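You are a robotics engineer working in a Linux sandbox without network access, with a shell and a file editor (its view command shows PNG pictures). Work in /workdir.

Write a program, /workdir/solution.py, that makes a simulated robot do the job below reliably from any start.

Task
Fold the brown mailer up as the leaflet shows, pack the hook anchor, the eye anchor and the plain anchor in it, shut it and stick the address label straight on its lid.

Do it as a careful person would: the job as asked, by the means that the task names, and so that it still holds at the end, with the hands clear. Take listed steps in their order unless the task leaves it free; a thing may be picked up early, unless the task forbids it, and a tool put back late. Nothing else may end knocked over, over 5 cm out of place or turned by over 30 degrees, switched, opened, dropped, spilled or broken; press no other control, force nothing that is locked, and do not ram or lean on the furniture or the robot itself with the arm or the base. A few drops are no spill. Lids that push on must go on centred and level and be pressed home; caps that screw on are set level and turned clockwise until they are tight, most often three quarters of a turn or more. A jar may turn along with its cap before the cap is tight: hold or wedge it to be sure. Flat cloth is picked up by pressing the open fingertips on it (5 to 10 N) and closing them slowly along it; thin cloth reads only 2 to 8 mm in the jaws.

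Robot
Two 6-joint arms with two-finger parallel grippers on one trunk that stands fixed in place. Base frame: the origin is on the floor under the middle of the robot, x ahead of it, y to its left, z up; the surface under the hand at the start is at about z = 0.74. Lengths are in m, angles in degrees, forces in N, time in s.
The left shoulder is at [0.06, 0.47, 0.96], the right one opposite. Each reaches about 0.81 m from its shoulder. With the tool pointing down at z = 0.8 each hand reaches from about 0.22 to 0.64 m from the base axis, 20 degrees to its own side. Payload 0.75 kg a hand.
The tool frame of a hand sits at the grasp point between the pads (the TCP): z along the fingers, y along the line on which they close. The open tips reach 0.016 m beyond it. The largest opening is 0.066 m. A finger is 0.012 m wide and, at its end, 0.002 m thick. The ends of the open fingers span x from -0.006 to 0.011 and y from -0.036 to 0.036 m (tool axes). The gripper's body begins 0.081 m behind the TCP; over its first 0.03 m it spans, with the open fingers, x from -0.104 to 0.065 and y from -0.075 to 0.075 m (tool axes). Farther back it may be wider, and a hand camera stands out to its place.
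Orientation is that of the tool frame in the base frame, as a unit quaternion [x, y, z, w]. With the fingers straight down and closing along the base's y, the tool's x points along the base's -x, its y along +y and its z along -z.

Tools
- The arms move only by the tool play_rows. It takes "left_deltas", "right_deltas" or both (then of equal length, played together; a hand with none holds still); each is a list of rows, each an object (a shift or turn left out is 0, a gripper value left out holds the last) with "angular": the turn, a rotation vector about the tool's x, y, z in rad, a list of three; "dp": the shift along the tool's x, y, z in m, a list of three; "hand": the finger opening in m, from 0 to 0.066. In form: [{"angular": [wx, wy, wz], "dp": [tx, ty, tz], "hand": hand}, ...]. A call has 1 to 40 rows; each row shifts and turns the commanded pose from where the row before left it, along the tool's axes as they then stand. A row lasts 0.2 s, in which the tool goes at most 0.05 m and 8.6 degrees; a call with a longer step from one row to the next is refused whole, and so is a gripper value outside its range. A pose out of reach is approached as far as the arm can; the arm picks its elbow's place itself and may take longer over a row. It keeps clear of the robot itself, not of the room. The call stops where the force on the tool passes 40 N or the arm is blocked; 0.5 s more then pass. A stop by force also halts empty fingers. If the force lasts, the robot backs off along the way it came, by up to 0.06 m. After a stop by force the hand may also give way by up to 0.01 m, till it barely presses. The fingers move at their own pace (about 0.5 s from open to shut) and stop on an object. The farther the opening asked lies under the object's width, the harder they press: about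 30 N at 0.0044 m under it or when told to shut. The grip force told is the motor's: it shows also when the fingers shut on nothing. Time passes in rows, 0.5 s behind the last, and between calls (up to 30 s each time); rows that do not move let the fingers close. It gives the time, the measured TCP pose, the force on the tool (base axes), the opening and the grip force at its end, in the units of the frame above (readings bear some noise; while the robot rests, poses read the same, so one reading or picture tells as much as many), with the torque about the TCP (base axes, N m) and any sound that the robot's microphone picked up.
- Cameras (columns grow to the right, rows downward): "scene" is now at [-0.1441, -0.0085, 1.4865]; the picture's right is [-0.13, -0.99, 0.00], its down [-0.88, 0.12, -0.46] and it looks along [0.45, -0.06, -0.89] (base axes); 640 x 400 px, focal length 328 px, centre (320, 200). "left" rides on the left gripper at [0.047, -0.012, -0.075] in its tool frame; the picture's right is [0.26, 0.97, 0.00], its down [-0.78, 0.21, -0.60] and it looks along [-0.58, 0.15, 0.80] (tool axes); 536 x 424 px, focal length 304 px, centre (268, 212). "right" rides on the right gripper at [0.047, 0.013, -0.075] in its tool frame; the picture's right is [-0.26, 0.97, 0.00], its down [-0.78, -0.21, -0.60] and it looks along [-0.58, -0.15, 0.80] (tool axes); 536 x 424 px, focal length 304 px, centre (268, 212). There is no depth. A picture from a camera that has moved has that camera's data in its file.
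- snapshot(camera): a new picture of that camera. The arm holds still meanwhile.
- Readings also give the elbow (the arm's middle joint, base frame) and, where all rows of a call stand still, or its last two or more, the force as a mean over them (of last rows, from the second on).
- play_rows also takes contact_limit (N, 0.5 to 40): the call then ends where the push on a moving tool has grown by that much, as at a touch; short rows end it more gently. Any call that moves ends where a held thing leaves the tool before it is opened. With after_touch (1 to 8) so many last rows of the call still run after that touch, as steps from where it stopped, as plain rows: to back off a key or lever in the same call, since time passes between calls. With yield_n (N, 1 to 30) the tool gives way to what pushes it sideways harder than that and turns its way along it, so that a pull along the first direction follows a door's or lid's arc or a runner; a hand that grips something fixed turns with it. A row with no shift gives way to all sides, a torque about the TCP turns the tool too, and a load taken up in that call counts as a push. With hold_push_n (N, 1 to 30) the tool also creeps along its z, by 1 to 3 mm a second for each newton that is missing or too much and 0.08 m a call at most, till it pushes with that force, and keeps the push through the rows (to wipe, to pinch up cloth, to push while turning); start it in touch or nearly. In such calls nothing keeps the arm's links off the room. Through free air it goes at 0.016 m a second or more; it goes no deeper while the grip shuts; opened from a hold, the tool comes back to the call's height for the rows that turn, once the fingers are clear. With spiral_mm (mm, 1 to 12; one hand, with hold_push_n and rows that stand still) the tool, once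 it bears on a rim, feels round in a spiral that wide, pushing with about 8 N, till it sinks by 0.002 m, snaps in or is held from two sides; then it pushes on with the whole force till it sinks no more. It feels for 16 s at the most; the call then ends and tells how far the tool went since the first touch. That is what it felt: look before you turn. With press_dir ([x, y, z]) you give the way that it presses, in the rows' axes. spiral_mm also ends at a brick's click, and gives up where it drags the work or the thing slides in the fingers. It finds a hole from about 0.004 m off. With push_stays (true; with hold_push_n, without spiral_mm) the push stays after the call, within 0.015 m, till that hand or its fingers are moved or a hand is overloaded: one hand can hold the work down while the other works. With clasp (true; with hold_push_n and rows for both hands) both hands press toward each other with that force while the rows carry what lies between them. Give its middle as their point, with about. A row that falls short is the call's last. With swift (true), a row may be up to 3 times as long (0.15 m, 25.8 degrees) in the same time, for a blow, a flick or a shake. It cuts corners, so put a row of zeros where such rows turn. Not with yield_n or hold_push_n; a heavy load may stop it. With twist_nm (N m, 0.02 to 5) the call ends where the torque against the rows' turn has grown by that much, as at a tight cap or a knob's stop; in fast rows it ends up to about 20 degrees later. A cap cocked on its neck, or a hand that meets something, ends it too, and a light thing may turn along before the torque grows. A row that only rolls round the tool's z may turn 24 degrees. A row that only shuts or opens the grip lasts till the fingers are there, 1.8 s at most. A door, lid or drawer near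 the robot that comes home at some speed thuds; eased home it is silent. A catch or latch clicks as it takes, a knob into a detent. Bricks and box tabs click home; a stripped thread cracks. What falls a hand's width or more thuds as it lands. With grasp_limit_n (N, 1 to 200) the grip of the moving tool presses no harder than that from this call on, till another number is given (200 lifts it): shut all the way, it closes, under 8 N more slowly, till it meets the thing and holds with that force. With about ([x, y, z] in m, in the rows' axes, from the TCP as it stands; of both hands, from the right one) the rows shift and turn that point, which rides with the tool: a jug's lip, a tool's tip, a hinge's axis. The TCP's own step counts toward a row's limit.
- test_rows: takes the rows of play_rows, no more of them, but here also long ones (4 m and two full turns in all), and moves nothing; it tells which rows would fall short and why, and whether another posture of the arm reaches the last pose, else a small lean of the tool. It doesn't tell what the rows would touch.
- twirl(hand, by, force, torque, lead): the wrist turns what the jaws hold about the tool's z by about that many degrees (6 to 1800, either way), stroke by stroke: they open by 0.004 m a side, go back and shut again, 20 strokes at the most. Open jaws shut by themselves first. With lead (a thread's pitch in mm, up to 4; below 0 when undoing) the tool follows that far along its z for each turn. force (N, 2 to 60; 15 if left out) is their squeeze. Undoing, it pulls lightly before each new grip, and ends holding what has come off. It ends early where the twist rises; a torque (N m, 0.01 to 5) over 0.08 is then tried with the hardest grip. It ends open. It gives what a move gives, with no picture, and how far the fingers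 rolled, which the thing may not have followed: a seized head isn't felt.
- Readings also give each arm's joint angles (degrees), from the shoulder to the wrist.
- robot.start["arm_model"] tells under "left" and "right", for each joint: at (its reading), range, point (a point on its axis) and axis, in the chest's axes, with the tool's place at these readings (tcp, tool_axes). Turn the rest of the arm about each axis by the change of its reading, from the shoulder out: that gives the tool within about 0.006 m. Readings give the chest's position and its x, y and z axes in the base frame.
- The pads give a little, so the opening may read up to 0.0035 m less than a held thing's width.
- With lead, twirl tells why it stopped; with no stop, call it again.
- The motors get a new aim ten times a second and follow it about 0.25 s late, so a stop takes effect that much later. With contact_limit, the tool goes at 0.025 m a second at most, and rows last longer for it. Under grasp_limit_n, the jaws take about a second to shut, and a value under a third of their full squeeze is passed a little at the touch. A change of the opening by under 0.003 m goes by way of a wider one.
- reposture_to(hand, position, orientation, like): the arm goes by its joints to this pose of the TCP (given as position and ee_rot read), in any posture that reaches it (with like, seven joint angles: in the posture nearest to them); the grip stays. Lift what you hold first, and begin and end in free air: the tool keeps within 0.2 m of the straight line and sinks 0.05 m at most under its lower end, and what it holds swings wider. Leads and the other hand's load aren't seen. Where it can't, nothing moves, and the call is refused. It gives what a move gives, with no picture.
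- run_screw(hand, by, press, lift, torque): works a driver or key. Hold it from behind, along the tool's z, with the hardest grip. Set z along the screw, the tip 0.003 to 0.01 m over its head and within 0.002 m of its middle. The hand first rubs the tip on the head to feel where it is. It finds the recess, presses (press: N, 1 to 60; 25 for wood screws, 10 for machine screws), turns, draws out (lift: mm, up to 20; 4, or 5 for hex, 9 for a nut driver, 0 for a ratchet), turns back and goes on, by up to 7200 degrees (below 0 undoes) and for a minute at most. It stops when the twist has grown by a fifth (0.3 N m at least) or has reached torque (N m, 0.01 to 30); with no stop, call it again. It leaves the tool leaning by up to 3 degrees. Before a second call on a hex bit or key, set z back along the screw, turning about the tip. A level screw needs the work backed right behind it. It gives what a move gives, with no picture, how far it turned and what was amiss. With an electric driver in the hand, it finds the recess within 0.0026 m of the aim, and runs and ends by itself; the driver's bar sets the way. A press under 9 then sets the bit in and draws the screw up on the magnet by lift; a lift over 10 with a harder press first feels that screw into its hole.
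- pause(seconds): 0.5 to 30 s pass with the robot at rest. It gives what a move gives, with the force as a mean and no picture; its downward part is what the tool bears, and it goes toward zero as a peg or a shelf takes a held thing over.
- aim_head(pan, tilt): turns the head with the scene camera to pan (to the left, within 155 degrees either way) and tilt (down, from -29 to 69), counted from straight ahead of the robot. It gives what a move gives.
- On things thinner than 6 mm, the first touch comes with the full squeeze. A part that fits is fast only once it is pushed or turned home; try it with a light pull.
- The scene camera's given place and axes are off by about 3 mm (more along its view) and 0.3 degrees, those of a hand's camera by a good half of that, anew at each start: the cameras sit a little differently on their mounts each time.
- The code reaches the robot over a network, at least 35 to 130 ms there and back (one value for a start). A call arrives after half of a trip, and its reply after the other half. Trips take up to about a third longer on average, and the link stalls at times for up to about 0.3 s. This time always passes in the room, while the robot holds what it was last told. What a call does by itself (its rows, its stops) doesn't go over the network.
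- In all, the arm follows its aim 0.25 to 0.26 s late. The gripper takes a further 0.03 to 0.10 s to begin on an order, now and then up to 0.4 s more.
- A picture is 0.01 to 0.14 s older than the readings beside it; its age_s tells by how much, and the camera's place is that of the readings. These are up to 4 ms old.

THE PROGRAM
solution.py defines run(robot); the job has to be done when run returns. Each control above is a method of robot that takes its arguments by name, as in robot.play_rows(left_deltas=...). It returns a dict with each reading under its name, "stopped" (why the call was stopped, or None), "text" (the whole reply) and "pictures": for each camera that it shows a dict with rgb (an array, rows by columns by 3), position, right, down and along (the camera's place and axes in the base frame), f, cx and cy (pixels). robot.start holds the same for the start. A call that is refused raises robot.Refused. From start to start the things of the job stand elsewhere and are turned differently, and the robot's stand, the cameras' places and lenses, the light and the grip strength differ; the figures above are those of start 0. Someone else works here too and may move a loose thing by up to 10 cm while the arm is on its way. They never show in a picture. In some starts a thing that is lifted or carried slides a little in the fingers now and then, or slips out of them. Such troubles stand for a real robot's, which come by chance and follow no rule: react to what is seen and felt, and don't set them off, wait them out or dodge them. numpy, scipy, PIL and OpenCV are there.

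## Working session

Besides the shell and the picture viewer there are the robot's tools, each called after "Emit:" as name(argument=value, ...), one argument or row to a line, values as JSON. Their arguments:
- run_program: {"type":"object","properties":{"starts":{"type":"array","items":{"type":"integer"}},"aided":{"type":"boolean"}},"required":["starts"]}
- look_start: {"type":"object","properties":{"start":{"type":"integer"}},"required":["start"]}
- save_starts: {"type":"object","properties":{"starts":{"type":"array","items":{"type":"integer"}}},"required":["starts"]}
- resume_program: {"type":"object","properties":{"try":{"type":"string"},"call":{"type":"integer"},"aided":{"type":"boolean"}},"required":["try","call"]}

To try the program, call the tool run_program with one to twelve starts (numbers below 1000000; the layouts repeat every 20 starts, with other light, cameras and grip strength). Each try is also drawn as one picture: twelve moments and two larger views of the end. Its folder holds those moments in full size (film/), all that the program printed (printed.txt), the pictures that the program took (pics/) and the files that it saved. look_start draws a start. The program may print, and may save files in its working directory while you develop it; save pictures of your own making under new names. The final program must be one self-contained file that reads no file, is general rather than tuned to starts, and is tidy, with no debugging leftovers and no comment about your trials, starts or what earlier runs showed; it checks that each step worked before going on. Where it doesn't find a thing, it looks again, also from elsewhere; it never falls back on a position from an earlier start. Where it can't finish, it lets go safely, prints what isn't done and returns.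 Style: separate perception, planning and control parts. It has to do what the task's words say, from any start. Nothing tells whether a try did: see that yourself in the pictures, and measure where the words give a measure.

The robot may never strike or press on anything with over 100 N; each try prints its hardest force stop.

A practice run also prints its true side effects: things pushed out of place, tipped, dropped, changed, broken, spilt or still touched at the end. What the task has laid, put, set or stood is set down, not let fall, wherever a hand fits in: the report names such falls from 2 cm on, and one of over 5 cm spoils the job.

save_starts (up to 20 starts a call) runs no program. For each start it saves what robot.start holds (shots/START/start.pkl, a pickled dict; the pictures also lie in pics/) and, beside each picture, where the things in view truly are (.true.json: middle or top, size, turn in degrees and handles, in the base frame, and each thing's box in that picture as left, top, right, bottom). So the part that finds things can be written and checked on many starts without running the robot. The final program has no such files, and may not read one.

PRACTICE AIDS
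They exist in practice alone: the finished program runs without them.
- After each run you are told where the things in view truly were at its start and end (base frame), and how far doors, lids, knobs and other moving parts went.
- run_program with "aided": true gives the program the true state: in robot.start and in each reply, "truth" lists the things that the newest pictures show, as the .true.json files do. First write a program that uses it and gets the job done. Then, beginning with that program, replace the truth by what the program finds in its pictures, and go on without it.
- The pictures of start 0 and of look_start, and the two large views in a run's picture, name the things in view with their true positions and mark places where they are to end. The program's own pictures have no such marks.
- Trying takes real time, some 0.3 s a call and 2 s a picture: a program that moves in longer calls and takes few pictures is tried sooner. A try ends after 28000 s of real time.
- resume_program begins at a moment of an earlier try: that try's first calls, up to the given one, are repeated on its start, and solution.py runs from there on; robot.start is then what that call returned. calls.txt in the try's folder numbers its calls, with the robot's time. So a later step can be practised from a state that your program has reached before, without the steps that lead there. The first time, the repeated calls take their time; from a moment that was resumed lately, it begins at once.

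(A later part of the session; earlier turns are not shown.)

```bash
cd /workdir && for s in 19:170 3:178 16:159 12:150; do st=${s%:*}; n=${s#*:}; echo == $st; grep -A3 -E "^($n|$((n+1))|$((n+2))|$((n+3))|$((n+4))) play" runs/062_start$st/trace.txt | grep -v '^--' | cut -c1-250 | grep -v '^   l'; done
```

```text
== 19
170 play_rows t=523
   r [-12.3 -96.1  24.6] e[-4.3 -1.1 -5.4] F[-0.7 -1.4 -8.1] w9.2 q[  58.   42.   80.   -1.   52. -134.] c-q[ 0.1 -2.  -1.1 -0.   0.1  0.3] b[ 0.  -0.8 -0.5  0.   0.3  0.1]
    F=82 B=78~ Lid=0~ T=-1~ lfe=-10 rfe=90 lbe=-7 rbe=90 Lo=3 Ro=90 Lt=0 Rt=59 Li=0~ Ri=121 lw=0~ rw=0~ | brown [334.  51. 746.] -81.0 2 | hook  [ 351. -315.  755.] -92.0 9 | eye a [ 416. -317.  755.] -92.0 8 | plain [ 483. -301.  756.] -92.0 7 | add
171 play_rows t=525
   r [-10.9 -96.4  25.9] e[-2.9 -1.4 -4.1] F[-0.3 -0.7 -5. ] w8.6 q[  58.   42.   80.   -1.   53. -134.] c-q[ 0.2 -2.  -0.9  0.1 -0.1  0.4] b[ 0.  -0.8 -0.5  0.   0.3  0.1]
    F=82 B=78~ Lid=0 T=-1~ lfe=-10 rfe=90 lbe=-7~ rbe=90 Lo=1 Ro=90 Lt=0~ Rt=60 Li=0~ Ri=120 lw=0 rw=0~ | brown [334.  52. 754.] -80.0 2 | hook  [ 351. -315.  755.] -92.0 9 | eye a [ 416. -317.  755.] -92.0 8 | plain [ 483. -301.  756.] -92.0 7 | add
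172 play_rows t=528
   r [-14.2 -97.6  21.7] e[-6.2 -2.6 -8.3] F[ -6.9 -10.5   3.4] w9.0 q[  61.   48.   69.   -8.   66. -127.] c-q[ 0.4 -0.1 -1.2 -0.3  0.7  0.3] b[ 0.  -0.8 -0.5  0.   0.3  0.1]
    F=82 B=82 Lid=0 T=-1~ lfe=-10 rfe=90 lbe=-7~ rbe=90 Lo=1~ Ro=90 Lt=0~ Rt=61 Li=0~ Ri=118 lw=0 rw=0~ | brown [333.  50. 744.] -81.0 2 | hook  [ 351. -315.  755.] -92.0 9 | eye a [ 416. -317.  755.] -92.0 8 | plain [ 483. -301.  756.] -92.0 7 | add
173 play_rows t=530
   r [ -9.  -98.4  26.4] e[-1.  -3.4 -6.6] F[ 8.5 10.5 -5.1] w12.0 q[  57.   42.   81.    0.   51. -135.] c-q[-0.2 -2.2  0.   0.3 -0.1 -0.1] b[ 0.  -0.8 -0.5  0.   0.3  0.1]
    F=82 B=82~ Lid=0 T=-1~ lfe=-10 rfe=90 lbe=-7~ rbe=90 Lo=1~ Ro=90 Lt=0~ Rt=55 Li=0~ Ri=120 lw=0 rw=0 | brown [335.  48. 746.] -80.0 4 | hook  [ 351. -315.  755.] -92.0 9 | eye a [ 416. -317.  755.] -92.0 8 | plain [ 483. -301.  756.] -92.0 7 | add
174 play_rows t=533
   r [-16.9 -97.4  21.1] e[ -8.9  -2.4 -11.9] F[ -7.7 -11.7   4.6] w9.4 q[  61.   49.   69.   -7.   67. -127.] c-q[ 0.4 -0.1 -0.9 -0.   0.5  0.4] b[ 0.  -0.8 -0.5  0.   0.3  0.1]
    F=82 B=82~ Lid=0 T=-1~ lfe=-10 rfe=90 lbe=-7~ rbe=90 Lo=1~ Ro=90 Lt=0~ Rt=61 Li=0~ Ri=119 lw=0 rw=0 | brown [331.  50. 742.] -81.0  | hook  [ 351. -315.  755.] -92.0 9 | eye a [ 416. -317.  755.] -92.0 8 | plain [ 483. -301.  756.] -92.0 7 | addr
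== 3
178 play_rows t=562
   r [ -9.9 -95.3  23.8] e[-1.9 -0.3 -6.2] F[  1.    2.7 -10.6] w9.5 q[  49.   36.   93.    8.   48. -128.] c-q[ 0.2 -2.1 -0.8  0.   0.2 -0. ] b[-0.  -0.6 -0.4  0.2  0.   0. ]
    F=82 B=79 Lid=-0~ T=0~ lfe=-15 rfe=90 lbe=-9~ rbe=90 Lo=3 Ro=90 Lt=0 Rt=57 Li=0~ Ri=122 lw=0~ rw=0~ | brown [370.  -7. 747.] -96.0 3 | hook  [ 452. -336.  755.] -99.0 9 | eye a [ 517. -345.  755.] -99.0 8 | plain [ 585. -337.  756.] -99.0 5 | add
179 play_rows t=564
   r [ -9.6 -97.2  24.6] e[-1.6 -2.2 -5.4] F[ 1.6  1.9 -6.2] w8.4 q[  49.   35.   93.    8.   48. -128.] c-q[ 0.4 -2.  -0.7  0.  -0.3 -0.1] b[-0.  -0.6 -0.4  0.2  0.   0. ]
    F=82 B=79~ Lid=-0 T=0~ lfe=-15 rfe=90 lbe=-9~ rbe=90 Lo=1 Ro=90 Lt=0~ Rt=59 Li=0~ Ri=121 lw=0 rw=0~ | brown [370.  -7. 755.] -96.0 2 | hook  [ 452. -336.  755.] -99.0 9 | eye a [ 517. -345.  755.] -99.0 8 | plain [ 585. -337.  756.] -99.0 5 | add
180 play_rows t=567
   r [-10.3 -97.8  22.2] e[-2.3 -2.8 -7.8] F[-3.5 -8.9  3.8] w8.5 q[  52.   41.   83.   -0.   62. -120.] c-q[ 0.2 -0.2 -0.8  0.   0.6 -0.1] b[-0.  -0.6 -0.4  0.2  0.   0. ]
    F=82 B=81 Lid=-0 T=0~ lfe=-15 rfe=90 lbe=-9~ rbe=90 Lo=1~ Ro=90 Lt=0~ Rt=61 Li=0~ Ri=118 lw=0 rw=0~ | brown [369.  -9. 746.] -96.0 3 | hook  [ 452. -336.  755.] -99.0 9 | eye a [ 517. -345.  755.] -99.0 8 | plain [ 585. -337.  756.] -99.0 5 | add
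181 play_rows t=568
   r [ -8.8 -98.9  25.9] e[-0.8 -3.9 -7.1] F[ 5.1  8.5 -5.5] w13.4 q[  49.   35.   95.    9.   47. -129.] c-q[-0.2 -2.   0.1  0.5 -0.2 -0.3] b[-0.  -0.6 -0.4  0.2  0.   0. ]
    F=82 B=81~ Lid=-0 T=0~ lfe=-15 rfe=90 lbe=-9~ rbe=90 Lo=1 Ro=90 Lt=0~ Rt=54 Li=0~ Ri=120 lw=0 rw=0~ | brown [367. -11. 748.] -95.0 6 | hook  [ 452. -336.  755.] -99.0 9 | eye a [ 517. -345.  755.] -99.0 8 | plain [ 585. -337.  756.] -99.0 5 | add
182 play_rows t=571
   r [-10.7 -98.2  21.1] e[ -2.7  -3.2 -11.9] F[-5.  -8.6  3.6] w9.0 q[  52.   41.   83.    0.   63. -121.] c-q[ 0.2 -0.2 -0.6 -0.1  0.8  0.1] b[-0.  -0.6 -0.4  0.2  0.   0. ]
    F=82 B=82 Lid=-0 T=0~ lfe=-15 rfe=90 lbe=-9~ rbe=90 Lo=1~ Ro=90 Lt=0~ Rt=61 Li=0~ Ri=119 lw=0 rw=0~ | brown [369.  -8. 744.] -96.0 2 | hook  [ 452. -336.  755.] -99.0 9 | eye a [ 517. -345.  755.] -99.0 8 | plain [ 585. -337.  756.] -99.0 5 | add
== 16
159 play_rows t=495
   r [-11.1 -97.2  23. ] e[-3.1 -2.2 -7. ] F[ -1.2  -0.  -10.9] w8.7 q[  53.   40.   86.    2.   52. -132.] c-q[ 0.2 -2.1 -1.1 -0.2  0.3  0.3] b[-0.1 -0.8 -0.4  0.1  0.2  0.1]
    F=83 B=82 Lid=0~ T=0~ lfe=-13 rfe=90 lbe=-12 rbe=90 Lo=1 Ro=90 Lt=1~ Rt=68 Li=0~ Ri=112 lw=0~ rw=0~ | brown [356.  20. 743.] -88.0 1 | hook  [ 628. -264.  755.] 100.0 9 | eye a [ 564. -275.  755.] 100.0 8 | plain [ 502. -305.  756.] 100.0 5 | add
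160 play_rows t=498
   r [-10.7 -97.2  25.7] e[-2.7 -2.2 -4.3] F[ 1.1  0.1 -6. ] w8.1 q[  53.   39.   86.    2.   52. -132.] c-q[ 0.2 -1.8 -1.  -0.  -0.   0.3] b[-0.1 -0.8 -0.4  0.1  0.2  0.1]
    F=83 B=82~ Lid=0 T=0~ lfe=-13 rfe=90 lbe=-12~ rbe=90 Lo=1 Ro=90 Lt=1~ Rt=69 Li=0~ Ri=111 lw=0 rw=0~ | brown [355.  21. 751.] -87.0 3 | hook  [ 628. -264.  755.] 100.0 9 | eye a [ 564. -275.  755.] 100.0 8 | plain [ 502. -305.  756.] 100.0 5 | add
161 play_rows t=500
   r [-10.7 -98.8  22.8] e[-2.7 -3.8 -7.2] F[ -7.3 -10.7   3.6] w9.0 q[  56.   45.   75.   -5.   67. -125.] c-q[ 0.5 -0.1 -0.9 -0.2  0.5  0.2] b[-0.1 -0.8 -0.4  0.1  0.2  0.1]
    F=83 B=82~ Lid=0 T=0~ lfe=-13 rfe=90 lbe=-12~ rbe=90 Lo=1~ Ro=90 Lt=1~ Rt=70 Li=0~ Ri=110 lw=0 rw=0 | brown [357.  19. 743.] -88.0 1 | hook  [ 628. -264.  755.] 100.0 9 | eye a [ 564. -275.  755.] 100.0 8 | plain [ 502. -305.  756.] 100.0 5 | add
162 play_rows t=502
   r [ -8.1 -99.9  25.6] e[-0.1 -4.9 -7.4] F[ 7.9 11.2 -5.8] w11.4 q[  52.   39.   87.    3.   52. -134.] c-q[-0.1 -2.3  0.4  0.5 -0.6 -0.2] b[-0.1 -0.8 -0.4  0.1  0.2  0.1]
    F=83 B=82~ Lid=0 T=0~ lfe=-13 rfe=90 lbe=-12~ rbe=90 Lo=1~ Ro=90 Lt=1~ Rt=63 Li=0~ Ri=113 lw=0 rw=0 | brown [357.  17. 744.] -87.0 2 | hook  [ 628. -264.  755.] 100.0 9 | eye a [ 564. -275.  755.] 100.0 8 | plain [ 502. -305.  756.] 100.0 5 | add
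163 play_rows t=505
   r [-12.4 -99.   23.1] e[-4.4 -4.  -9.9] F[-6.5 -9.7  5.3] w9.2 q[  56.   45.   75.   -5.   67. -125.] c-q[ 0.5 -0.  -0.7  0.   0.3  0.2] b[-0.1 -0.8 -0.4  0.1  0.2  0.1]
    F=83 B=82~ Lid=0 T=0~ lfe=-13 rfe=90 lbe=-12~ rbe=90 Lo=1~ Ro=90 Lt=1~ Rt=65 Li=0~ Ri=115 lw=0 rw=0 | brown [355.  19. 742.] -88.0  | hook  [ 628. -264.  755.] 100.0 9 | eye a [ 564. -275.  755.] 100.0 8 | plain [ 502. -305.  756.] 100.0 5 | addr
== 12
150 play_rows t=460
   r [-10.4 -96.   22.5] e[-2.4 -1.  -7.5] F[ 0.6  0.7 -8.8] w9.0 q[  55.   44.   78.    2.   55. -138.] c-q[ 0.2 -2.4 -0.8  0.1  0.2 -0.2] b[-0.  -0.9 -0.3  0.2 -0.1 -0. ]
    F=84 B=80 Lid=-0~ T=-0~ lfe=-14 rfe=90 lbe=-9~ rbe=90 Lo=2 Ro=90 Lt=0 Rt=59 Li=0~ Ri=120 lw=0~ rw=0~ | brown [345.  51. 745.] -83.0 2 | hook  [ 396. -319.  755.] -90.0 8 | eye a [ 461. -319.  755.] -90.0 8 | plain [ 527. -300.  756.] -90.0 5 | ad
151 play_rows t=463
   r [-10.  -96.3  23.1] e[-2.  -1.3 -6.9] F[ 0.1  1.4 -5.7] w8.1 q[  55.   44.   78.    3.   56. -138.] c-q[ 0.3 -2.3 -0.7  0.   0.   0. ] b[-0.  -0.9 -0.3  0.2 -0.1 -0. ]
    F=84 B=80~ Lid=-0 T=-0~ lfe=-14 rfe=90 lbe=-9~ rbe=90 Lo=1 Ro=90 Lt=0~ Rt=61 Li=0~ Ri=119 lw=0 rw=0~ | brown [344.  52. 753.] -82.0 2 | hook  [ 396. -319.  755.] -90.0 8 | eye a [ 461. -319.  755.] -90.0 8 | plain [ 527. -300.  756.] -90.0 5 | ad
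152 play_rows t=465
   r [-11.7 -96.6  21.5] e[-3.7 -1.6 -8.5] F[ -7.5 -10.3   3.6] w8.6 q[  58.   50.   66.   -5.   70. -131.] c-q[ 0.4 -0.4 -0.7 -0.1  0.4  0. ] b[-0.  -0.9 -0.3  0.2 -0.1 -0. ]
    F=84 B=82 Lid=-0 T=-0~ lfe=-14 rfe=90 lbe=-9~ rbe=90 Lo=1~ Ro=90 Lt=0~ Rt=63 Li=0~ Ri=117 lw=0 rw=0~ | brown [344.  51. 745.] -83.0 2 | hook  [ 396. -319.  755.] -90.0 8 | eye a [ 461. -319.  755.] -90.0 8 | plain [ 527. -300.  756.] -90.0 5 | ad
153 play_rows t=468
   r [-10.1 -98.1  26. ] e[-2.1 -3.1 -7. ] F[ 8.2 10.7  0. ] w14.9 q[  55.   43.   79.    4.   55. -139.] c-q[-0.3 -2.1 -0.   0.2 -0.2 -0.4] b[-0.  -0.9 -0.3  0.2 -0.1 -0. ]
    F=84 B=82~ Lid=-0 T=-0~ lfe=-14 rfe=90 lbe=-9~ rbe=89 Lo=1~ Ro=90 Lt=0~ Rt=54 Li=0~ Ri=116 lw=0 rw=0 | brown [345.  47. 744.] -82.0 1 | hook  [ 396. -319.  755.] -90.0 8 | eye a [ 461. -319.  755.] -90.0 8 | plain [ 527. -300.  756.] -90.0 5 | ad
154 play_rows t=470
   r [-12.7 -97.7  20.3] e[ -4.7  -2.7 -12.7] F[ -7.7 -10.5   4.8] w9.2 q[  58.   50.   66.   -5.   70. -131.] c-q[ 0.6 -0.3 -0.5 -0.1  0.5  0.2] b[-0.  -0.9 -0.3  0.2 -0.1 -0. ]
    F=84 B=82~ Lid=-0 T=-0~ lfe=-14 rfe=90 lbe=-9~ rbe=90 Lo=1~ Ro=90 Lt=0~ Rt=61 Li=0~ Ri=119 lw=0 rw=0 | brown [344.  50. 742.] -83.0  | hook  [ 396. -319.  755.] -90.0 8 | eye a [ 461. -319.  755.] -90.0 8 | plain [ 527. -300.  756.] -90.0 5 | add
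```

```bash
cd /workdir && grep -l "click" runs/*/printed.txt | head -30; for r in $(grep -l "click" runs/0[0-4]*/printed.txt | head -30); do echo == $r; grep -B8 -A4 -m1 "click" $r | cut -c1-200; done | head -150
```

```text
runs/042_start18/printed.txt
runs/043_start18/printed.txt
runs/045_start18/printed.txt
== runs/042_start18/printed.txt
123 over r(-5,-76,51) e(3,-0,1) F(-5,-8,5) w56.7 | F=87 B=84 lfe=-13 rfe=90 lbe~-8 rbe=90 Ro=90 Rt=60 Ri=32 box(2,2,1 y-0 t0)
  !! 124 stopped in row 12 (right hand): the held thing left the tool; the commanded pose is now the measured one []
125 in r(-10,-96,27) e(-2,-1,-3) F(-1,1,-5) w12.2 | F=87 B=85 lfe=-13 rfe=90 lbe~-8 rbe=90 Ro=90 Rt=70 Ri=109 box(1,2,1 y-0 t0)
     tab [89.8, 69.5, 108.8] [-90.3   3.3]
126 shut r(-10,-95,27) e(-2,0,-3) F(3,9,-2) w8.4 | F=87 B=85 lfe=-13 rfe=90 lbe~-8 rbe=90 Ro=90 Rt=70 Ri=110 box(1,3,2 y-0 t0)
     tab [89.9, 70.3, 109.8] [-92.1   3.2]
127 0 r(-11,-95,27) e(-3,-0,-3) F(-5,-4,4) w8.3 | F=87 B=85 lfe=-13 rfe=90 lbe~-8 rbe=90 Ro=90 Rt=75 Ri=105 box(1,3,1 y-0 t0)
     tab [89.8, 75.1, 105.2] [-92.1   2.6]
  !! 128  ['heard: click, click']
128 -7 r(-11,-96,26) e(-3,-1,-4) F(-6,-10,4) w9.3 | F=87 B=85 lfe=-13 rfe=90 lbe~-8 rbe=90 Ro=90 Rt=80 Ri=100 box(1,3,1 y-0 t0)
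     tab [90.4, 80.3, 100.1] [-92.1   2. ]
129 loose r(-9,-96,27) e(-1,-1,-3) F(6,10,-4) w14.6 | F=87 B=85 lfe=-13 rfe=90 lbe~-8 rbe=90 Ro=90 Rt=80 Ri=100 box(1,3,1 y-0 t0)
     tab [89.6, 79.7, 99.5] [-90.9   2.2]
== runs/043_start18/printed.txt
171 75 l(-7,103,118) e(1,4,-3) F(-5,8,0) w65.9 | F=87 B=83 lfe=87 rfe=90 lbe~88 rbe=90 Lo~28 Ro=90 Lt=9 Rt=79 Li=25 Ri=100 lw=-3 box(0,1,1 y0 t0)
172 90 l(-7,77,123) e(1,5,-3) F(-7,10,1) w65.9 | F=87 B=83 lfe=87 rfe=90 lbe~88 rbe=90 Lo~28 Ro=90 Lt=8 Rt=79 Li=25 Ri=100 lw=-3 box(0,1,1 y0 t0)
174 free l(-9,176,105) e(-1,4,-3) F(8,-7,-5) w65.8 | F=87 B=83 lfe~87 rfe=90 lbe~88 rbe=90 Lo=39 Ro=90 Rt=79 Li=15 Ri=100 lw=-3 box(0,1,1 y0 t0)
## checkpoint 174 scooped
178 look l 0.70 62 tipshift [-0.   0.7  0.2] box-true [ 1.  -2.2  0.4] 0.3
  !! 180 stopped in row 40 (left hand): the held thing left the tool; the commanded pose is now the measured one []
181 in l(-12,94,25) e(-4,-1,-5) F(3,-7,-5) w12.3 | F=87 B=84 lfe=90 rfe~90 lbe=90 rbe=90 Lo=90 Ro=90 Lt=70 Rt=79 Li=107 Ri=100 lw~-3 box(-2,3,1 y1 t0)
     tab [89.7, 69.7, 107.0] [88.6  3.4]
  !! 182  ['heard: click, click']
182 -7 l(-9,96,26) e(-1,1,-4) F(-8,14,6) w8.8 | F=86 B=84 lfe=90 rfe~90 lbe=90 rbe=90 Lo=90 Ro=90 Lt=80 Rt=79 Li=100 Ri=100 lw~-3 box(-2,4,1 y1 t0)
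     tab [90.4, 79.9, 100.5] [92.1  2. ]
184 over l(-11,92,66) e(-3,1,-2) F(-8,13,1) w3.1 | F=86 B=84 lfe=90 rfe~90 lbe=90 rbe=90 Lo=90 Ro=90 Lt=79 Rt=79 Li=100 Ri=100 lw~-3 box(-2,4,1 y1 t0)
     tab [89.6, 78.9, 100.2] [90.8  2.2]
== runs/045_start18/printed.txt
178 look l 0.70 66 tipshift [-3.4  1.   0.3] box-true [ 1.2 -3.1  0.6] -0.2
180 in l(-12,94,26) e(-4,-1,-4) F(-1,0,-3) w14.6 | F=87 B=84 lfe=90 rfe~90 lbe=90 rbe~90 Lo=90 Ro=90 Lt=70 Rt=79 Li=108 Ri=100 lw~-5 box(-2,3,0 y0 t0)
     tab [89.7, 69.6, 107.8] [89.4  3.3]
  !! 181  ['heard: click, click']
181 -7 l(-12,95,25) e(-4,-0,-5) F(-10,16,7) w9.3 | F=87 B=84 lfe=90 rfe~90 lbe=90 rbe~90 Lo=90 Ro=90 Lt=80 Rt=79 Li=100 Ri=100 lw~-5 box(-2,3,0 y0 t0)
     tab [90.4, 79.9, 100.5] [92.1  2. ]
185 carry l(13,180,24) e(-2,4,-6) F(8,-10,1) w8.3 | F=87 B=84 lfe=90 rfe~90 lbe=90 rbe~90 Lo=90 Ro~90 Lt=80 Rt=79 Li=101 Ri~100 lw=-5 box(29,90,1 y5 t0)
186 up l(-7,97,80) e(1,2,-5) F(0,1,-5) w26.3 | F=87 B~84 lfe=90 rfe~90 lbe=90 rbe~90 Lo=90 Ro~90 Lt=79 Rt=79 Li=100 Ri~100 lw=-5 box(-2,8,0 y0 t0)
```

```bash
cd /workdir && for s in 19 3 16 12 4 0 5 7; do echo == $s; grep -v '^ *$' runs/062_start$s/printed.txt | awk '/## .*front wall/{f=1} /## .*fold the ears/{f=0} f' | grep -E "work raise_wall|B[0-9]| F[0-9]|~~" | tail -9| cut -c1-170; done
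```

```text
== 19
  ~~ 48 right off [-8.6  3.3 10.3] [-1.4 -1.1 -0.3]
53   work raise_wall:1998 l(-23,140,5) e(0.9,0.9,1.5) F(1,1,8) w0.2 r(-7,-130,4) e(1.6,-0.1,1.4) F(-2,-4,10) w0.1
  ~~ 59 right off [14.5 -5.7 11. ] [ 1.6  1.6 -0.7]
64   work raise_wall:2000 r(80,-114,17) e(0.0,0.2,0.1) F(-1,-12,21) w57.0 rbe=30
73   work raise_wall:2006 l(7,20,5) e(1.6,0.1,0.3) F(2,-4,16) w0.1
77   work raise_wall:2009 r(82,-113,26) e(8.8,-0.5,2.3) F(-8,-4,2) w3.9 B=4 rbe=44
82   work raise_wall:2015 l(-19,203,5) e(1.0,-0.6,-0.4) F(-0,-0,13) w0.1 B=41~ rbe=21 box(2,1,5) tilt1
83   work raise_wall:2016 r(46,-124,22) e(7.7,-9.3,0.9) F(9,-2,2) w6.5 B=41~ rbe=-20
87 right ok 0.73/100 err(-3.9,0.9,0.8,-1.2) at(328,31,8) B85 lbe-1/-7 rbe2/3
== 3
45 right ok 0.62/57 err(-1.9,0.1,-1.2,-1.4) at(346,-21,12) F85/85 rfe-3/-4
  ~~ 48 right off [11.1 -1.7  6.9] [ 0.7  2.1 -0.3]
53   work raise_wall:2000 r(79,-114,17) e(-1.2,0.2,-0.5) F(2,-3,21) w57.8 rbe=31
  ~~ 58 right off [ 7.9 -2.2  9.4] [-0.1  1.4  0.7]
63   work raise_wall:2006 l(5,22,4) e(-0.4,2.1,-1.1) F(-2,-1,14) w0.0
67   work raise_wall:2009 r(79,-114,27) e(6.0,-1.9,2.8) F(-11,-1,2) w3.3 B=6 rbe=45
72   work raise_wall:2015 l(-19,206,4) e(1.0,2.2,-1.0) F(2,-3,9) w0.0 B=46~ rbe=20
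73   work raise_wall:2016 r(41,-123,25) e(3.0,-8.8,3.6) F(9,-3,4) w5.9 B=46~ rbe=-23
77 right ok 0.65/72 err(-2.7,2.9,-1.3,-0.7) at(340,-17,10) B84 rbe-2/1
== 16
53   work raise_wall:1998 l(13,130,6) e(4.5,-0.4,3.1) F(1,-1,10) w0.1 r(-31,-135,4) e(-6.5,3.0,0.5) F(-8,-7,6) w0.0
  ~~ 59 right off [11.6 -7.4 11.8] [ 1.5  1.4 -0.3]
64   work raise_wall:2000 r(79,-115,15) e(-1.1,-1.1,-2.4) F(8,0,19) w49.2 rbe=0
71   work raise_wall:2000 r(79,-111,17) e(-0.9,2.5,-0.7) F(8,2,22) w58.4 rbe=31
80   work raise_wall:2006 l(5,21,7) e(-0.3,1.0,1.6) F(-1,-1,15) w0.1
84   work raise_wall:2009 r(77,-112,25) e(4.1,0.4,1.1) F(-9,-2,2) w2.8 B=10 rbe=42
89   work raise_wall:2015 l(-20,205,6) e(-0.4,1.1,1.0) F(1,-0,15) w0.0 B=47~ rbe=20
90   work raise_wall:2016 r(44,-124,22) e(6.1,-9.2,0.5) F(9,-1,1) w5.5 B=47~ rbe=-23
94 right ok 0.69/96 err(-2.3,5.9,-0.5,-0.1) at(332,34,4) B87 rbe1/2
== 12
38   work raise_wall:2009 r(-78,-113,21) e(-3.3,-1.9,-2.1) F(-2,1,-8) w4.2 F=3 rfe=45
40   work raise_wall:2016 r(-47,-121,23) e(-7.2,-6.0,1.6) F(-14,-11,10) w3.2 F=148 rfe=-28
44 right ok 0.80/70 err(-2.9,-0.4,1.1,0.2) at(348,20,4) F86/87 rfe-6/-6
51   work raise_wall:2000 r(84,-115,17) e(4.2,-0.8,-0.6) F(1,-6,22) w55.1 rbe=29
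60   work raise_wall:2006 l(7,22,5) e(2.0,1.6,-0.4) F(-1,-1,14) w0.1
64   work raise_wall:2009 r(80,-114,26) e(6.6,-1.7,1.7) F(-8,-3,1) w3.2 B=8 rbe=44
69   work raise_wall:2015 l(-21,202,4) e(-0.8,-1.9,-0.7) F(1,-4,11) w0.0 B=46~ rbe=20
70   work raise_wall:2016 r(44,-121,24) e(5.6,-7.1,3.3) F(9,-2,4) w5.8 B=46~ rbe=-22
74 right ok 0.77/46 err(-1.7,1.3,1.3,0.7) at(345,27,3) B86 rbe-0/2
== 4
38   work raise_wall:2009 r(-75,-111,21) e(0.1,0.4,-2.6) F(-3,-0,-9) w2.6 F=5 rfe=46
40   work raise_wall:2016 r(-45,-118,20) e(-5.9,-3.1,-0.5) F(-15,-11,9) w3.3 F=147 rfe=-28
44 right ok 0.73/73 err(-2.6,1.3,-0.9,-0.6) at(331,11,10) F86/87 rfe-2/-2
51   work raise_wall:2000 r(82,-113,16) e(2.2,0.5,-0.9) F(-6,-13,24) w58.4 rbe=30
60   work raise_wall:2006 l(4,22,4) e(-1.3,1.8,-1.3) F(-2,-3,12) w0.1
64   work raise_wall:2009 r(77,-111,24) e(3.3,1.5,0.1) F(-11,-2,2) w3.2 B=8 rbe=44
69   work raise_wall:2015 l(-20,206,4) e(-0.4,1.5,-1.5) F(2,-2,12) w0.0 B=41~ rbe=21 box(2,-2,5) tilt1
70   work raise_wall:2016 r(44,-122,21) e(5.8,-7.3,-0.4) F(9,-4,3) w5.9 B=41~ rbe=-22
74 right ok 0.64/118 err(-1.6,1.0,-0.9,0.2) at(325,13,9) B86 lbe-1/-10 rbe-1/-1
== 0
  ~~ 48 right off [-7.1  3.2 10.3] [-1.2 -1.2  0. ]
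53   work raise_wall:1998 l(-26,130,4) e(-2.2,-2.2,0.9) F(-4,2,7) w0.0 r(-10,-141,4) e(2.5,-3.9,0.8) F(-0,-2,6) w0.0
  ~~ 59 right off [10.9 -7.9  9.3] [ 1.2  1.6 -0.6]
64   work raise_wall:2000 r(78,-113,17) e(-1.9,0.6,-0.6) F(3,-4,22) w57.3 rbe=31
73   work raise_wall:2006 l(5,21,5) e(-0.4,1.4,-0.2) F(2,-6,14) w0.1
77   work raise_wall:2009 r(78,-112,25) e(4.2,-0.1,1.3) F(-9,-2,2) w2.8 B=8 rbe=43
82   work raise_wall:2015 l(-21,205,4) e(-0.6,0.7,-0.9) F(3,-1,8) w0.0 B=45~ rbe=20
83   work raise_wall:2016 r(45,-123,22) e(6.4,-8.8,1.1) F(10,-3,1) w6.2 B=45~ rbe=-22
87 right ok 0.70/117 err(3.9,0.1,-0.4,-0.2) at(324,22,6) B86 rbe2/3
== 5
  ~~ 59 right off [13.2 -8.2  9.6] [ 1.3  1.4 -0.1]
64   work raise_wall:2000 r(80,-110,15) e(-0.3,3.7,-2.6) F(7,1,20) w48.7 rbe=0
71   work raise_wall:2000 r(80,-113,16) e(-0.5,1.0,-1.0) F(-2,-8,21) w57.8 rbe=30
  ~~ 76 right off [ 9.1 -5.6  6.4] [0.1 1.2 1.1]
81   work raise_wall:2006 l(6,21,5) e(0.9,1.3,-0.5) F(-2,1,16) w0.0
85   work raise_wall:2009 r(80,-113,26) e(6.4,-1.3,1.9) F(-12,-3,2) w4.2 B=6 rbe=45
90   work raise_wall:2015 l(-22,204,4) e(-1.7,-0.3,-0.9) F(0,-1,10) w0.3 B=33~ rbe=27
91   work raise_wall:2016 r(42,-127,22) e(3.4,-12.6,1.3) F(11,-1,3) w7.0 B=33~ rbe=-20
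95 right ok 0.67/74 err(-0.6,3.3,1.3,0.2) at(341,10,8) B83 rbe-0/1
== 7
40   work raise_wall:2016 r(-48,-119,20) e(-8.2,-3.3,-0.5) F(-15,-13,11) w2.7 F=148 rfe=-29
44 right ok 0.72/73 err(-7.3,2.1,-0.8,0.4) at(345,28,3) F86/87 rfe-4/-4
52   work raise_wall:1998 l(-30,131,4) e(-4.0,-1.1,0.6) F(-3,2,5) w0.0 r(-21,-138,3) e(-2.4,-0.7,0.3) F(-0,1,6) w0.0
62   work raise_wall:2000 r(78,-114,16) e(-2.2,-0.1,-1.2) F(-6,-12,21) w57.0 rbe=31
71   work raise_wall:2006 l(3,22,4) e(-1.9,2.1,-1.4) F(4,-8,11) w0.2
75   work raise_wall:2009 r(80,-111,26) e(6.7,1.6,1.5) F(-7,-2,2) w3.3 B=7 rbe=42
80   work raise_wall:2015 l(-21,206,3) e(-0.6,1.9,-1.6) F(3,-1,6) w0.0 B=46~ rbe=20
81   work raise_wall:2016 r(47,-121,22) e(8.4,-6.4,1.5) F(7,-4,6) w4.8 B=46~ rbe=-21
85 right ok 0.65/135 err(-6.8,2.1,-0.4,0.5) at(312,32,-2) B85 rbe1/2
```

```bash
cd /workdir && grep -n "^def \|erect" old/src1/z_dev.py | head -100; grep -n -A14 "^def erect" old/src1/z_dev.py | cut -c1-240
```

```text
31:def log(A,tag='',sides=()):
41:def snap(A,cam,name=None):
46:def pack(x):
50:def unpack(x):
54:def save(A,tag='',extra=None):
56:def load(robot,run,n):
62:def tangles(A):
71:def look(A,side,name=None,mount=False,loose=None):
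81:def fresh(robot):
89:def rebox(A,shift=2,spin=1):
91:def go(A,side,*ways,tag='',quiet=False,**k):
95:def hold(A,side,u,v,tilt=20,force=18,gap=OPEN,back=None,closing=None):
99:def unhold(A,side,z=90):
102:def pry(A,side,edge,out,radius,angle,tilt=20,closing=1,lg=False,push=4):
118:def nip(A,side,edge,out,length,angle,closing=1,sidelean=0,clear=3.5,squeeze=6,press=15,lg=True,tag='nip'):
139:def scoop_way(hinge,out,tilt=35,closing=1,gap=OPEN):
145:def drag2(A,target,force=10,pts=None,speed=8,tilt=20):
154:def tips(A,side,tag=''):
157:def drag2(A,target,force=7,pts=None,speed=8,tilt=15):
166:def nip(A,side,edge,out,angle,closing=1,sidelean=0,clear=2.5,squeeze=13,press=24,tag='nip'):
179:def nip(A,side,edge,out,angle,closing=1,sidelean=0,clear=3,squeeze=6,press=15,tag='nip'):
192:def ori(side,az,ln,roll):
195:def ear_pt(end,side,ph,o,r=42,z=27):
200:def ear_ways(end,side,phs,z=16):
208:def fold_ear(A,end,side,top=150,hold=12):
217:def nip(A,side,edge,out,angle,closing=1,clear=3,squeeze=6,press=15,tag='nip',hold=3):
230:def fold_ear(A,end,side,top=150,hold=12):
239:def side_R(side,l,bk=6): return turn(V,bk)@tool(lean(side*V,l),-V)
240:def scoop_side(A,side,u=-8):
251:def roll_side(A,side,u=-8):
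259:def erect(A,end,side):
262:        go(A,side,Way(vec(60,side*185,110),R),Way(vec(135,side*175,115)),Way(vec(125,side*118,110)),Way(vec(56,side*118,112),speed=8),Way(),tag='erect')
265:        go(A,side,Way(vec(-50,side*150,75),R),Way(vec(-85,side*125,65)),Way(vec(-85,side*86,40)),Way(vec(-62,side*86,40),speed=4),Way(),tag='erect')
267:def roll_side(A,side,u=-8):
277:def carry(A,side,target):
281:def roll_side(A,side,u=-8):
288:def roll_side(A,side,u=-8):
297:def tab(A,side):
300:def roll_side(A,side,u=-8):
315:def seat(A,side,u=-8):
319:def roll_side(A,side,u=-8):
331:def shove(A,side,target,u=-8):
337:def seat2(A):
343:def anchor(A,name):
346:def pack_one(A,name,u,v,ln):
359:def lid_angles(th,ph=0,ps=0):
361:def wing_pt(s,th,ph,o,d,a): return folded(('wing',s),lid_angles(th,ph))(vec(LID_U+a,s*(87+d),1.5-o))
362:def lid_angles(th,ph=0,ps=0):
364:def cur_th(A): a=tangles(A); return a['back']+a['lid']-90
365:def wing_grip(s,th,ph,ln=25):
367:def back_of(T,d): return T.p-d*T.R[:,2]
368:def wings1(A):
378:def flap_grip(th,ps,dg=25):
380:def flap1(A):
388:def wedge(name,point,R,th,angles,grow=0):
391:def flap2(A):
399:def wings2(A):
409:def log(A,tag='',sides=()):
419:def hold_wall(A,s,u=-25,force=12):
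423:def wedge(name,point,R,angles,room):
426:def flap2(A):
434:def wings2(A):
444:def shut(A):
452:def wings1(A):
460:def flap1(A):
468:def flap2(A):
476:def shut(A):
489:def wings2(A,hold=2):
498:def shut(A):
511:def lab(A,tag=''):
259:def erect(A,end,side):
260-    R=ori(side,0,45,-60)
261-    if end==BACK:
262-        go(A,side,Way(vec(60,side*185,110),R),Way(vec(135,side*175,115)),Way(vec(125,side*118,110)),Way(vec(56,side*118,112),speed=8),Way(),tag='erect')
263-        go(A,side,Way(vec(90,side*125,112),speed=12),Way(vec(90,side*185,120)),tag='free')
264-    else:
265-        go(A,side,Way(vec(-50,side*150,75),R),Way(vec(-85,side*125,65)),Way(vec(-85,side*86,40)),Way(vec(-62,side*86,40),speed=4),Way(),tag='erect')
266-        go(A,side,Way(vec(-78,side*90,42),speed=8),Way(vec(-70,side*150,85)),tag='free')
267-def roll_side(A,side,u=-8):
268-    def W(I,l,g,speed=6):
269-        R=side_R(side,l); return Way(vec(u,side*I[0],I[1])-side*R[:,1]*g/2,R,g,speed)
270-    A.move(side,W((215,100),25,52,20),W((205,60),25,52,20),learn=True)
271-    go(A,side,*[W((101+120*cos(a),120*sin(a)-18),25,52,10) for a in (42,55,65,78,90)],*[W(*x) for x in (((83,98),25,52),((68,88),25,52),((58,76),25,54),((50,62),25,57))],tag='over')
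272-    for k in ([((51,45),21,54),((60,30),15,44)],[((76,20),8,26)],[((89,16),3,12)]):
273-        if not go(A,side,*[W(*x) for x in k],tag=str(k[-1])): go(A,side,W(*k[-1]),tag='again')
```

```bash
cd /workdir && for s in 19 12 4; do echo == $s; awk '/^[0-9]+ /{h=$1" "$3} /F=/{print h, $1,$2,$6,$8}' runs/062_start$s/trace.txt | awk '{k=$3 $4; if(k!=p && NR>15) print; p=k}' | head -42 | paste - - - | column -t; done
```

```text
== 19
== 12
== 4bash: column: command not found
bash: column: command not found
bash: column: command not found
```

```bash
cd /workdir && for r in 03 04; do grep -H -E "B=[0-9]" runs/$r*/printed.txt | sed -E 's/^runs\/([0-9]+)_start18\/printed.txt:([0-9]+) ([^ ]+).*\| *(F[=~][0-9]+) (B[=~][0-9]+).*/\1 \2 \3 \4 \5/' | awk '{k=$4 $5; if(k!=p) print; p=k}' | cut -c1-60| head -90 | paste - - - | column -t; done
```

```text
bash: column: command not found
bash: column: command not found
```

```bash
cd /workdir && for s in 19 12 4; do echo == $s; awk '/^[0-9]+ /{h=$1" "$3} /F=/{print h, $1,$2,$6,$8}' runs/062_start$s/trace.txt | awk '{k=$3 $4; if(k!=p && NR>15) print; p=k}' | head -42 | paste - - - ; done
```

```text
== 19
42 t=129 F=86 B=0 rfe=1 rbe=0~	43 t=132 F=86 B=-0 rfe=1 rbe=0~	45 t=136 F=86~ B=-0~ rfe=1~ rbe=0~
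47 t=145 F=86 B=-0~ rfe=1 rbe=0	48 t=151 F=86~ B=-0~ rfe=1 rbe=0	55 t=160 F=85 B=0 rfe=1 rbe=0~
57 t=170 F=85~ B=0~ rfe=1~ rbe=0~	59 t=179 F=85 B=0 rfe=1 rbe=0	65 t=194 F=85 B=-0 rfe=1 rbe=12
73 t=208 F=85 B=0 rfe=1~ rbe=12	77 t=217 F=85 B=4 rfe=1~ rbe=44	78 t=218 F=85 B=32 rfe=1~ rbe=28
79 t=221 F=85 B=40 rfe=1 rbe=21	80 t=223 F=85~ B=41 rfe=1 rbe=21	81 t=224 F=85~ B=41~ rfe=1~ rbe=21
92 t=279 F=85 B=41~ rfe=1 rbe=3	93 t=285 F=85~ B=41~ rfe=1 rbe=3	99 t=294 F=85 B=82 rfe=1~ rbe=3~
101 t=303 F=85~ B=82~ rfe=1~ rbe=3~	103 t=312 F=85 B=82~ rfe=1 rbe=3	104 t=314 F=85 B=82 rfe=1 rbe=3
109 t=333 F=85 B=81 rfe=1 rbe=3	118 t=363 F=85 B=81~ rfe=1 rbe=3	120 t=365 F=85 B=81 rfe=1 rbe=3~
127 t=376 F=85 B=81~ rfe=1~ rbe=3	128 t=381 F=85 B=79 rfe=1 rbe=147	134 t=405 F=82 B=79 rfe=149 rbe=89
138 t=424 F=82 B=79~ rfe=151~ rbe=89~	139 t=426 F=82 B=79 rfe=151~ rbe=89~	141 t=435 F=82~ B=79~ rfe=151~ rbe=89~
143 t=445 F=82 B=79~ rfe=90 rbe=89	144 t=451 F=82~ B=79~ rfe=90 rbe=89	150 t=459 F=82 B=78 rfe=90~ rbe=89~
152 t=469 F=82~ B=78~ rfe=90~ rbe=89~	154 t=481 F=82 B=78 rfe=90~ rbe=89~	170 t=523 F=82 B=78~ rfe=90 rbe=90
172 t=528 F=82 B=82 rfe=90 rbe=90	173 t=530 F=82 B=82~ rfe=90 rbe=90	183 t=556 F=82 B=82 rfe=90~ rbe=90~
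187 t=561 F=82~ B=82~ rfe=90~ rbe=88	191 t=567 F=82 B=82 rfe=89~ rbe=88~	192 t=573 F=82~ B=82~ rfe=89~ rbe=88~
== 12
34 t=92 F=0 B=0 lbe=0 Lo=0	38 t=100 F=3 B=0 lbe=0 Lo=0	39 t=103 F=16 B=0 lbe=0 Lo=0
40 t=108 F=148 B=0 lbe=1 Lo=0	42 t=120 F=87 B=0 lbe=1 Lo=0	45 t=127 F=87~ B=0~ lbe=1~ Lo=0
47 t=137 F=87 B=0 rfe=-6 rbe=0	52 t=151 F=87 B=-0 rfe=-6 rbe=11	60 t=166 F=87 B=0 rfe=-6~ rbe=11
64 t=175 F=87 B=8 rfe=-6~ rbe=44	65 t=176 F=87 B=44 rfe=-6~ rbe=19	66 t=179 F=87 B=46 rfe=-6 rbe=20
67 t=181 F=87~ B=46~ rfe=-6 rbe=20	79 t=240 F=87 B=46~ rfe=-6 rbe=2	80 t=247 F=87~ B=46~ rfe=-6 rbe=2
86 t=257 F=87 B=82 rfe=-6~ rbe=2~	88 t=266 F=87~ B=82~ rfe=-6~ rbe=2~	90 t=275 F=87 B=82~ rfe=-6 rbe=2
91 t=277 F=87 B=82 rfe=-6 rbe=2	98 t=299 F=87 B=82~ rfe=-6 rbe=2	100 t=301 F=87 B=82 rfe=-6 rbe=2~
108 t=318 F=87 B=80 rfe=-6 rbe=147	109 t=331 F=86 B=80 rfe=-6 rbe=149	110 t=333 F=86 B=78 rfe=-6~ rbe=149~
114 t=342 F=84 B=78 rfe=149 rbe=89	121 t=372 F=84~ B=78~ rfe=150~ rbe=89~	123 t=382 F=84 B=78~ rfe=90 rbe=89
124 t=388 F=84~ B=78~ rfe=90 rbe=89	130 t=397 F=84 B=78 rfe=90~ rbe=88~	132 t=406 F=84~ B=78~ rfe=90~ rbe=88~
134 t=419 F=84 B=78 rfe=90~ rbe=88~	150 t=460 F=84 B=80 rfe=90 rbe=90	151 t=463 F=84 B=80~ rfe=90 rbe=90
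152 t=465 F=84 B=82 rfe=90 rbe=90	153 t=468 F=84 B=82~ rfe=90 rbe=89	158 t=480 F=84 B=82 rfe=90 rbe=90
159 t=482 F=84 B=82~ rfe=90 rbe=90	163 t=492 F=84 B=82 rfe=90~ rbe=90~	167 t=498 F=84~ B=82~ rfe=90~ rbe=89
171 t=503 F=84 B=82 rfe=89~ rbe=89~	172 t=510 F=84~ B=82~ rfe=89~ rbe=89~	174 t=521 F=84 B=82 rfe=89~ rbe=89~
== 4
42 t=125 F=87 B=0 rfe=-2 rbe=0~	45 t=132 F=87~ B=0~ rfe=-2 rbe=0~	47 t=143 F=87 B=0 rfe=-2 rbe=0
54 t=160 F=87 B=0~ rfe=-2 rbe=12	56 t=165 F=87 B=0 rfe=-2 rbe=12	64 t=180 F=86 B=8 rfe=-2~ rbe=44
65 t=182 F=86 B=38 rfe=-2~ rbe=24	66 t=185 F=86 B=41 rfe=-2 rbe=20	67 t=187 F=86~ B=41 rfe=-2 rbe=20
68 t=188 F=86~ B=41~ rfe=-2~ rbe=20	79 t=265 F=86 B=41~ rfe=-2 rbe=-1	80 t=271 F=86~ B=41~ rfe=-2 rbe=-1
86 t=283 F=86 B=80 rfe=-2~ rbe=-1~	88 t=293 F=86~ B=80~ rfe=-2~ rbe=-1~	97 t=336 F=86 B=79 rfe=-2 rbe=-1
99 t=346 F=86~ B=79~ rfe=-2~ rbe=-1~	101 t=360 F=86 B=79 rfe=-2 rbe=-1	109 t=381 F=86 B=79~ rfe=-2 rbe=-1
111 t=383 F=86 B=79 rfe=-2 rbe=-1~	118 t=394 F=86 B=79~ rfe=-2~ rbe=-1	119 t=399 F=86 B=79 rfe=-2 rbe=147
121 t=415 F=86 B=78 rfe=-2 rbe=148~	125 t=424 F=83 B=78 rfe=148 rbe=88	129 t=442 F=83 B=78~ rfe=149~ rbe=88~
130 t=444 F=83~ B=78~ rfe=89 rbe=88	136 t=476 F=83 B=78~ rfe=89~ rbe=88~	137 t=483 F=83~ B=78~ rfe=89 rbe=88
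143 t=491 F=83 B=78 rfe=89 rbe=88	145 t=501 F=83~ B=78~ rfe=89~ rbe=88~	147 t=512 F=83 B=78~ rfe=89~ rbe=88~
148 t=514 F=83 B=78 rfe=89~ rbe=88~	164 t=557 F=83 B=80 rfe=90 rbe=90	165 t=559 F=83 B=80~ rfe=90 rbe=90
166 t=562 F=83 B=82 rfe=90 rbe=90	167 t=564 F=83 B=82~ rfe=90 rbe=90	177 t=587 F=83 B=82 rfe=90~ rbe=90~
181 t=593 F=83~ B=82~ rfe=89 rbe=88	185 t=599 F=83 B=82 rfe=89~ rbe=88~	186 t=600 F=83~ B=82~ rfe=89~ rbe=88~
190 t=632 F=83 B=82~ rfe=89~ rbe=88~	191 t=638 F=83~ B=82~ rfe=89 rbe=88	197 t=646 F=83 B=82 rfe=89~ rbe=88~
```

```bash
cd /workdir && for r in 03 04; do grep -H -E "B=[0-9]" runs/$r*/printed.txt | sed -E 's/^runs\/([0-9]+)_start18\/printed.txt:([0-9]+) ([^ ]+).*\| *(F[=~][0-9]+) (B[=~][0-9]+).*/\1 \2 \3 \4 \5/' | awk '{k=$4 $5; if(k!=p) print; p=k}' | cut -c1-40| head -60 | paste - - - - ; done
```

```text
031 66 pinch F=86 B=9	031 67 50 F=86 B=45	031 70 hold F~87 B=47	031 79 push1 F~87 B=89
031 84 push2 F~87 B=92	031 85 push2 F=86 B=92	031 86 push2 F=86 B=74	runs/031_start18/printed.txt:87  | F=86 
031 93 push F=90 B=75	runs/031_start18/printed.txt:94  | F=90 	032 80 start F~87 B=84	032 84 125 F=86 B=81
032 85 150 F=86 B=79	runs/032_start18/printed.txt:86  | F=86 	032 94 125 F=84 B=79	032 95 150 F=83 B=79
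runs/032_start18/printed.txt:96  | F=83 	033 89 ear F=86 B=69	033 95 ear F=83 B=68	033 112 ((52, F=83 B=70
035 80 hold F=86 B=84	runs/035_start18/printed.txt:87  | F=86 	035 88 free F=86 B=84	035 93 ear F=86 B=78
035 95 free F=86 B=77	035 96 erect F=86 B=92	035 97 free F=86 B=84	035 102 ear F=82 B=84
035 105 erect F=92 B=84	035 106 free F=87 B=84	035 125 ((76, F=87 B=86	runs/035_start18/printed.txt:129  | F=87
036 130 still F=87 B=85	037 119 over F=87 B=84	037 121 ((76, F=87 B=85	runs/037_start18/printed.txt:139  | F=87
037 140 free F=87 B=85	037 145 ear F=87 B=83	037 154 free F=86 B=83	runs/037_start18/printed.txt:172  | F=86
runs/038_start18/printed.txt:117  l(-5,4	038 119 over F=87 B=84	038 120 in F=87 B=85	runs/038_start18/printed.txt:120  l(-4,4
038 121 shut F=87 B=85	038 122 up F=87 B=84	038 124 top F=87 B=85	038 126 off F=87 B=84
038 127 over F=87 B=80	038 128 top F=87 B=78	038 129 top F=87 B=79	038 133 top F=87 B=80
039 119 over F=87 B=84	039 120 low F=87 B=85	runs/039_start18/printed.txt:122  l(-5,4	039 123 shut F=87 B=85
039 131 top F=87 B=86	039 134 over F=87 B=91	039 137 off F=87 B=86	
040 136 over F=87 B=85	runs/041_start18/printed.txt:132  l(-6,4	042 123 over F=87 B=84	042 125 in F=87 B=85
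runs/042_start18/printed.txt:136  l(-8,4	043 139 carry F=87 B=85	runs/043_start18/printed.txt:149  | F=87	043 150 free F=87 B=85
043 155 ear F=87 B=83	043 181 in F=87 B=84	043 182 -7 F=86 B=84	045 180 in F=87 B=84
runs/045_start18/printed.txt:201  r(23,-	045 202 down F=87 B=84	runs/045_start18/printed.txt:210  r(-14,	045 211 down F=87 B=84
runs/045_start18/printed.txt:219  r(3,45	045 220 down F=87 B=84	runs/047_start18/printed.txt:244 pinch r	runs/047_start18/printed.txt:245 30 r(65
runs/047_start18/printed.txt:246 60 r(59	runs/047_start18/printed.txt:247 90 r(52	runs/047_start18/printed.txt:248 108 r(5	runs/047_start18/printed.txt:250 free r(
runs/047_start18/printed.txt:251  | B=84	runs/047_start18/printed.txt:253 65 r(59	runs/047_start18/printed.txt:254 95 r(58	runs/047_start18/printed.txt:255 130 r(7
runs/047_start18/printed.txt:256 165 r(8	runs/047_start18/printed.txt:257 squeeze	runs/047_start18/printed.txt:258  | B=86	runs/047_start18/printed.txt:259 free r(
runs/047_start18/printed.txt:260  | B=86	runs/048_start18/printed.txt:246 pinch r	runs/048_start18/printed.txt:247 30 r(64	runs/048_start18/printed.txt:248 60 r(57
runs/048_start18/printed.txt:252 free r(	runs/048_start18/printed.txt:253  | B=84	runs/048_start18/printed.txt:255 65 r(62	runs/048_start18/printed.txt:256 95 r(62
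runs/048_start18/printed.txt:257 130 r(7	runs/048_start18/printed.txt:258 165 r(8	runs/048_start18/printed.txt:259 squeeze	runs/048_start18/printed.txt:260  | B=85
runs/048_start18/printed.txt:261 free r(	runs/048_start18/printed.txt:262  | B=85	runs/048_start18/printed.txt:271 130 l(5	runs/048_start18/printed.txt:272 165 l(6
runs/048_start18/printed.txt:273 squeeze	runs/048_start18/printed.txt:274  | B=85	runs/048_start18/printed.txt:281 (10, 8)	runs/048_start18/printed.txt:282 (25, 3)
runs/048_start18/printed.txt:283 (35, 0)	runs/048_start18/printed.txt:284 (50, 0)	runs/048_start18/printed.txt:285 (62, 0)	runs/048_start18/printed.txt:286 (72, 0)
runs/048_start18/printed.txt:287 (82, 0)	runs/048_start18/printed.txt:288 (90, 0)	runs/048_start18/printed.txt:289 press r	runs/048_start18/printed.txt:291 free r(
```

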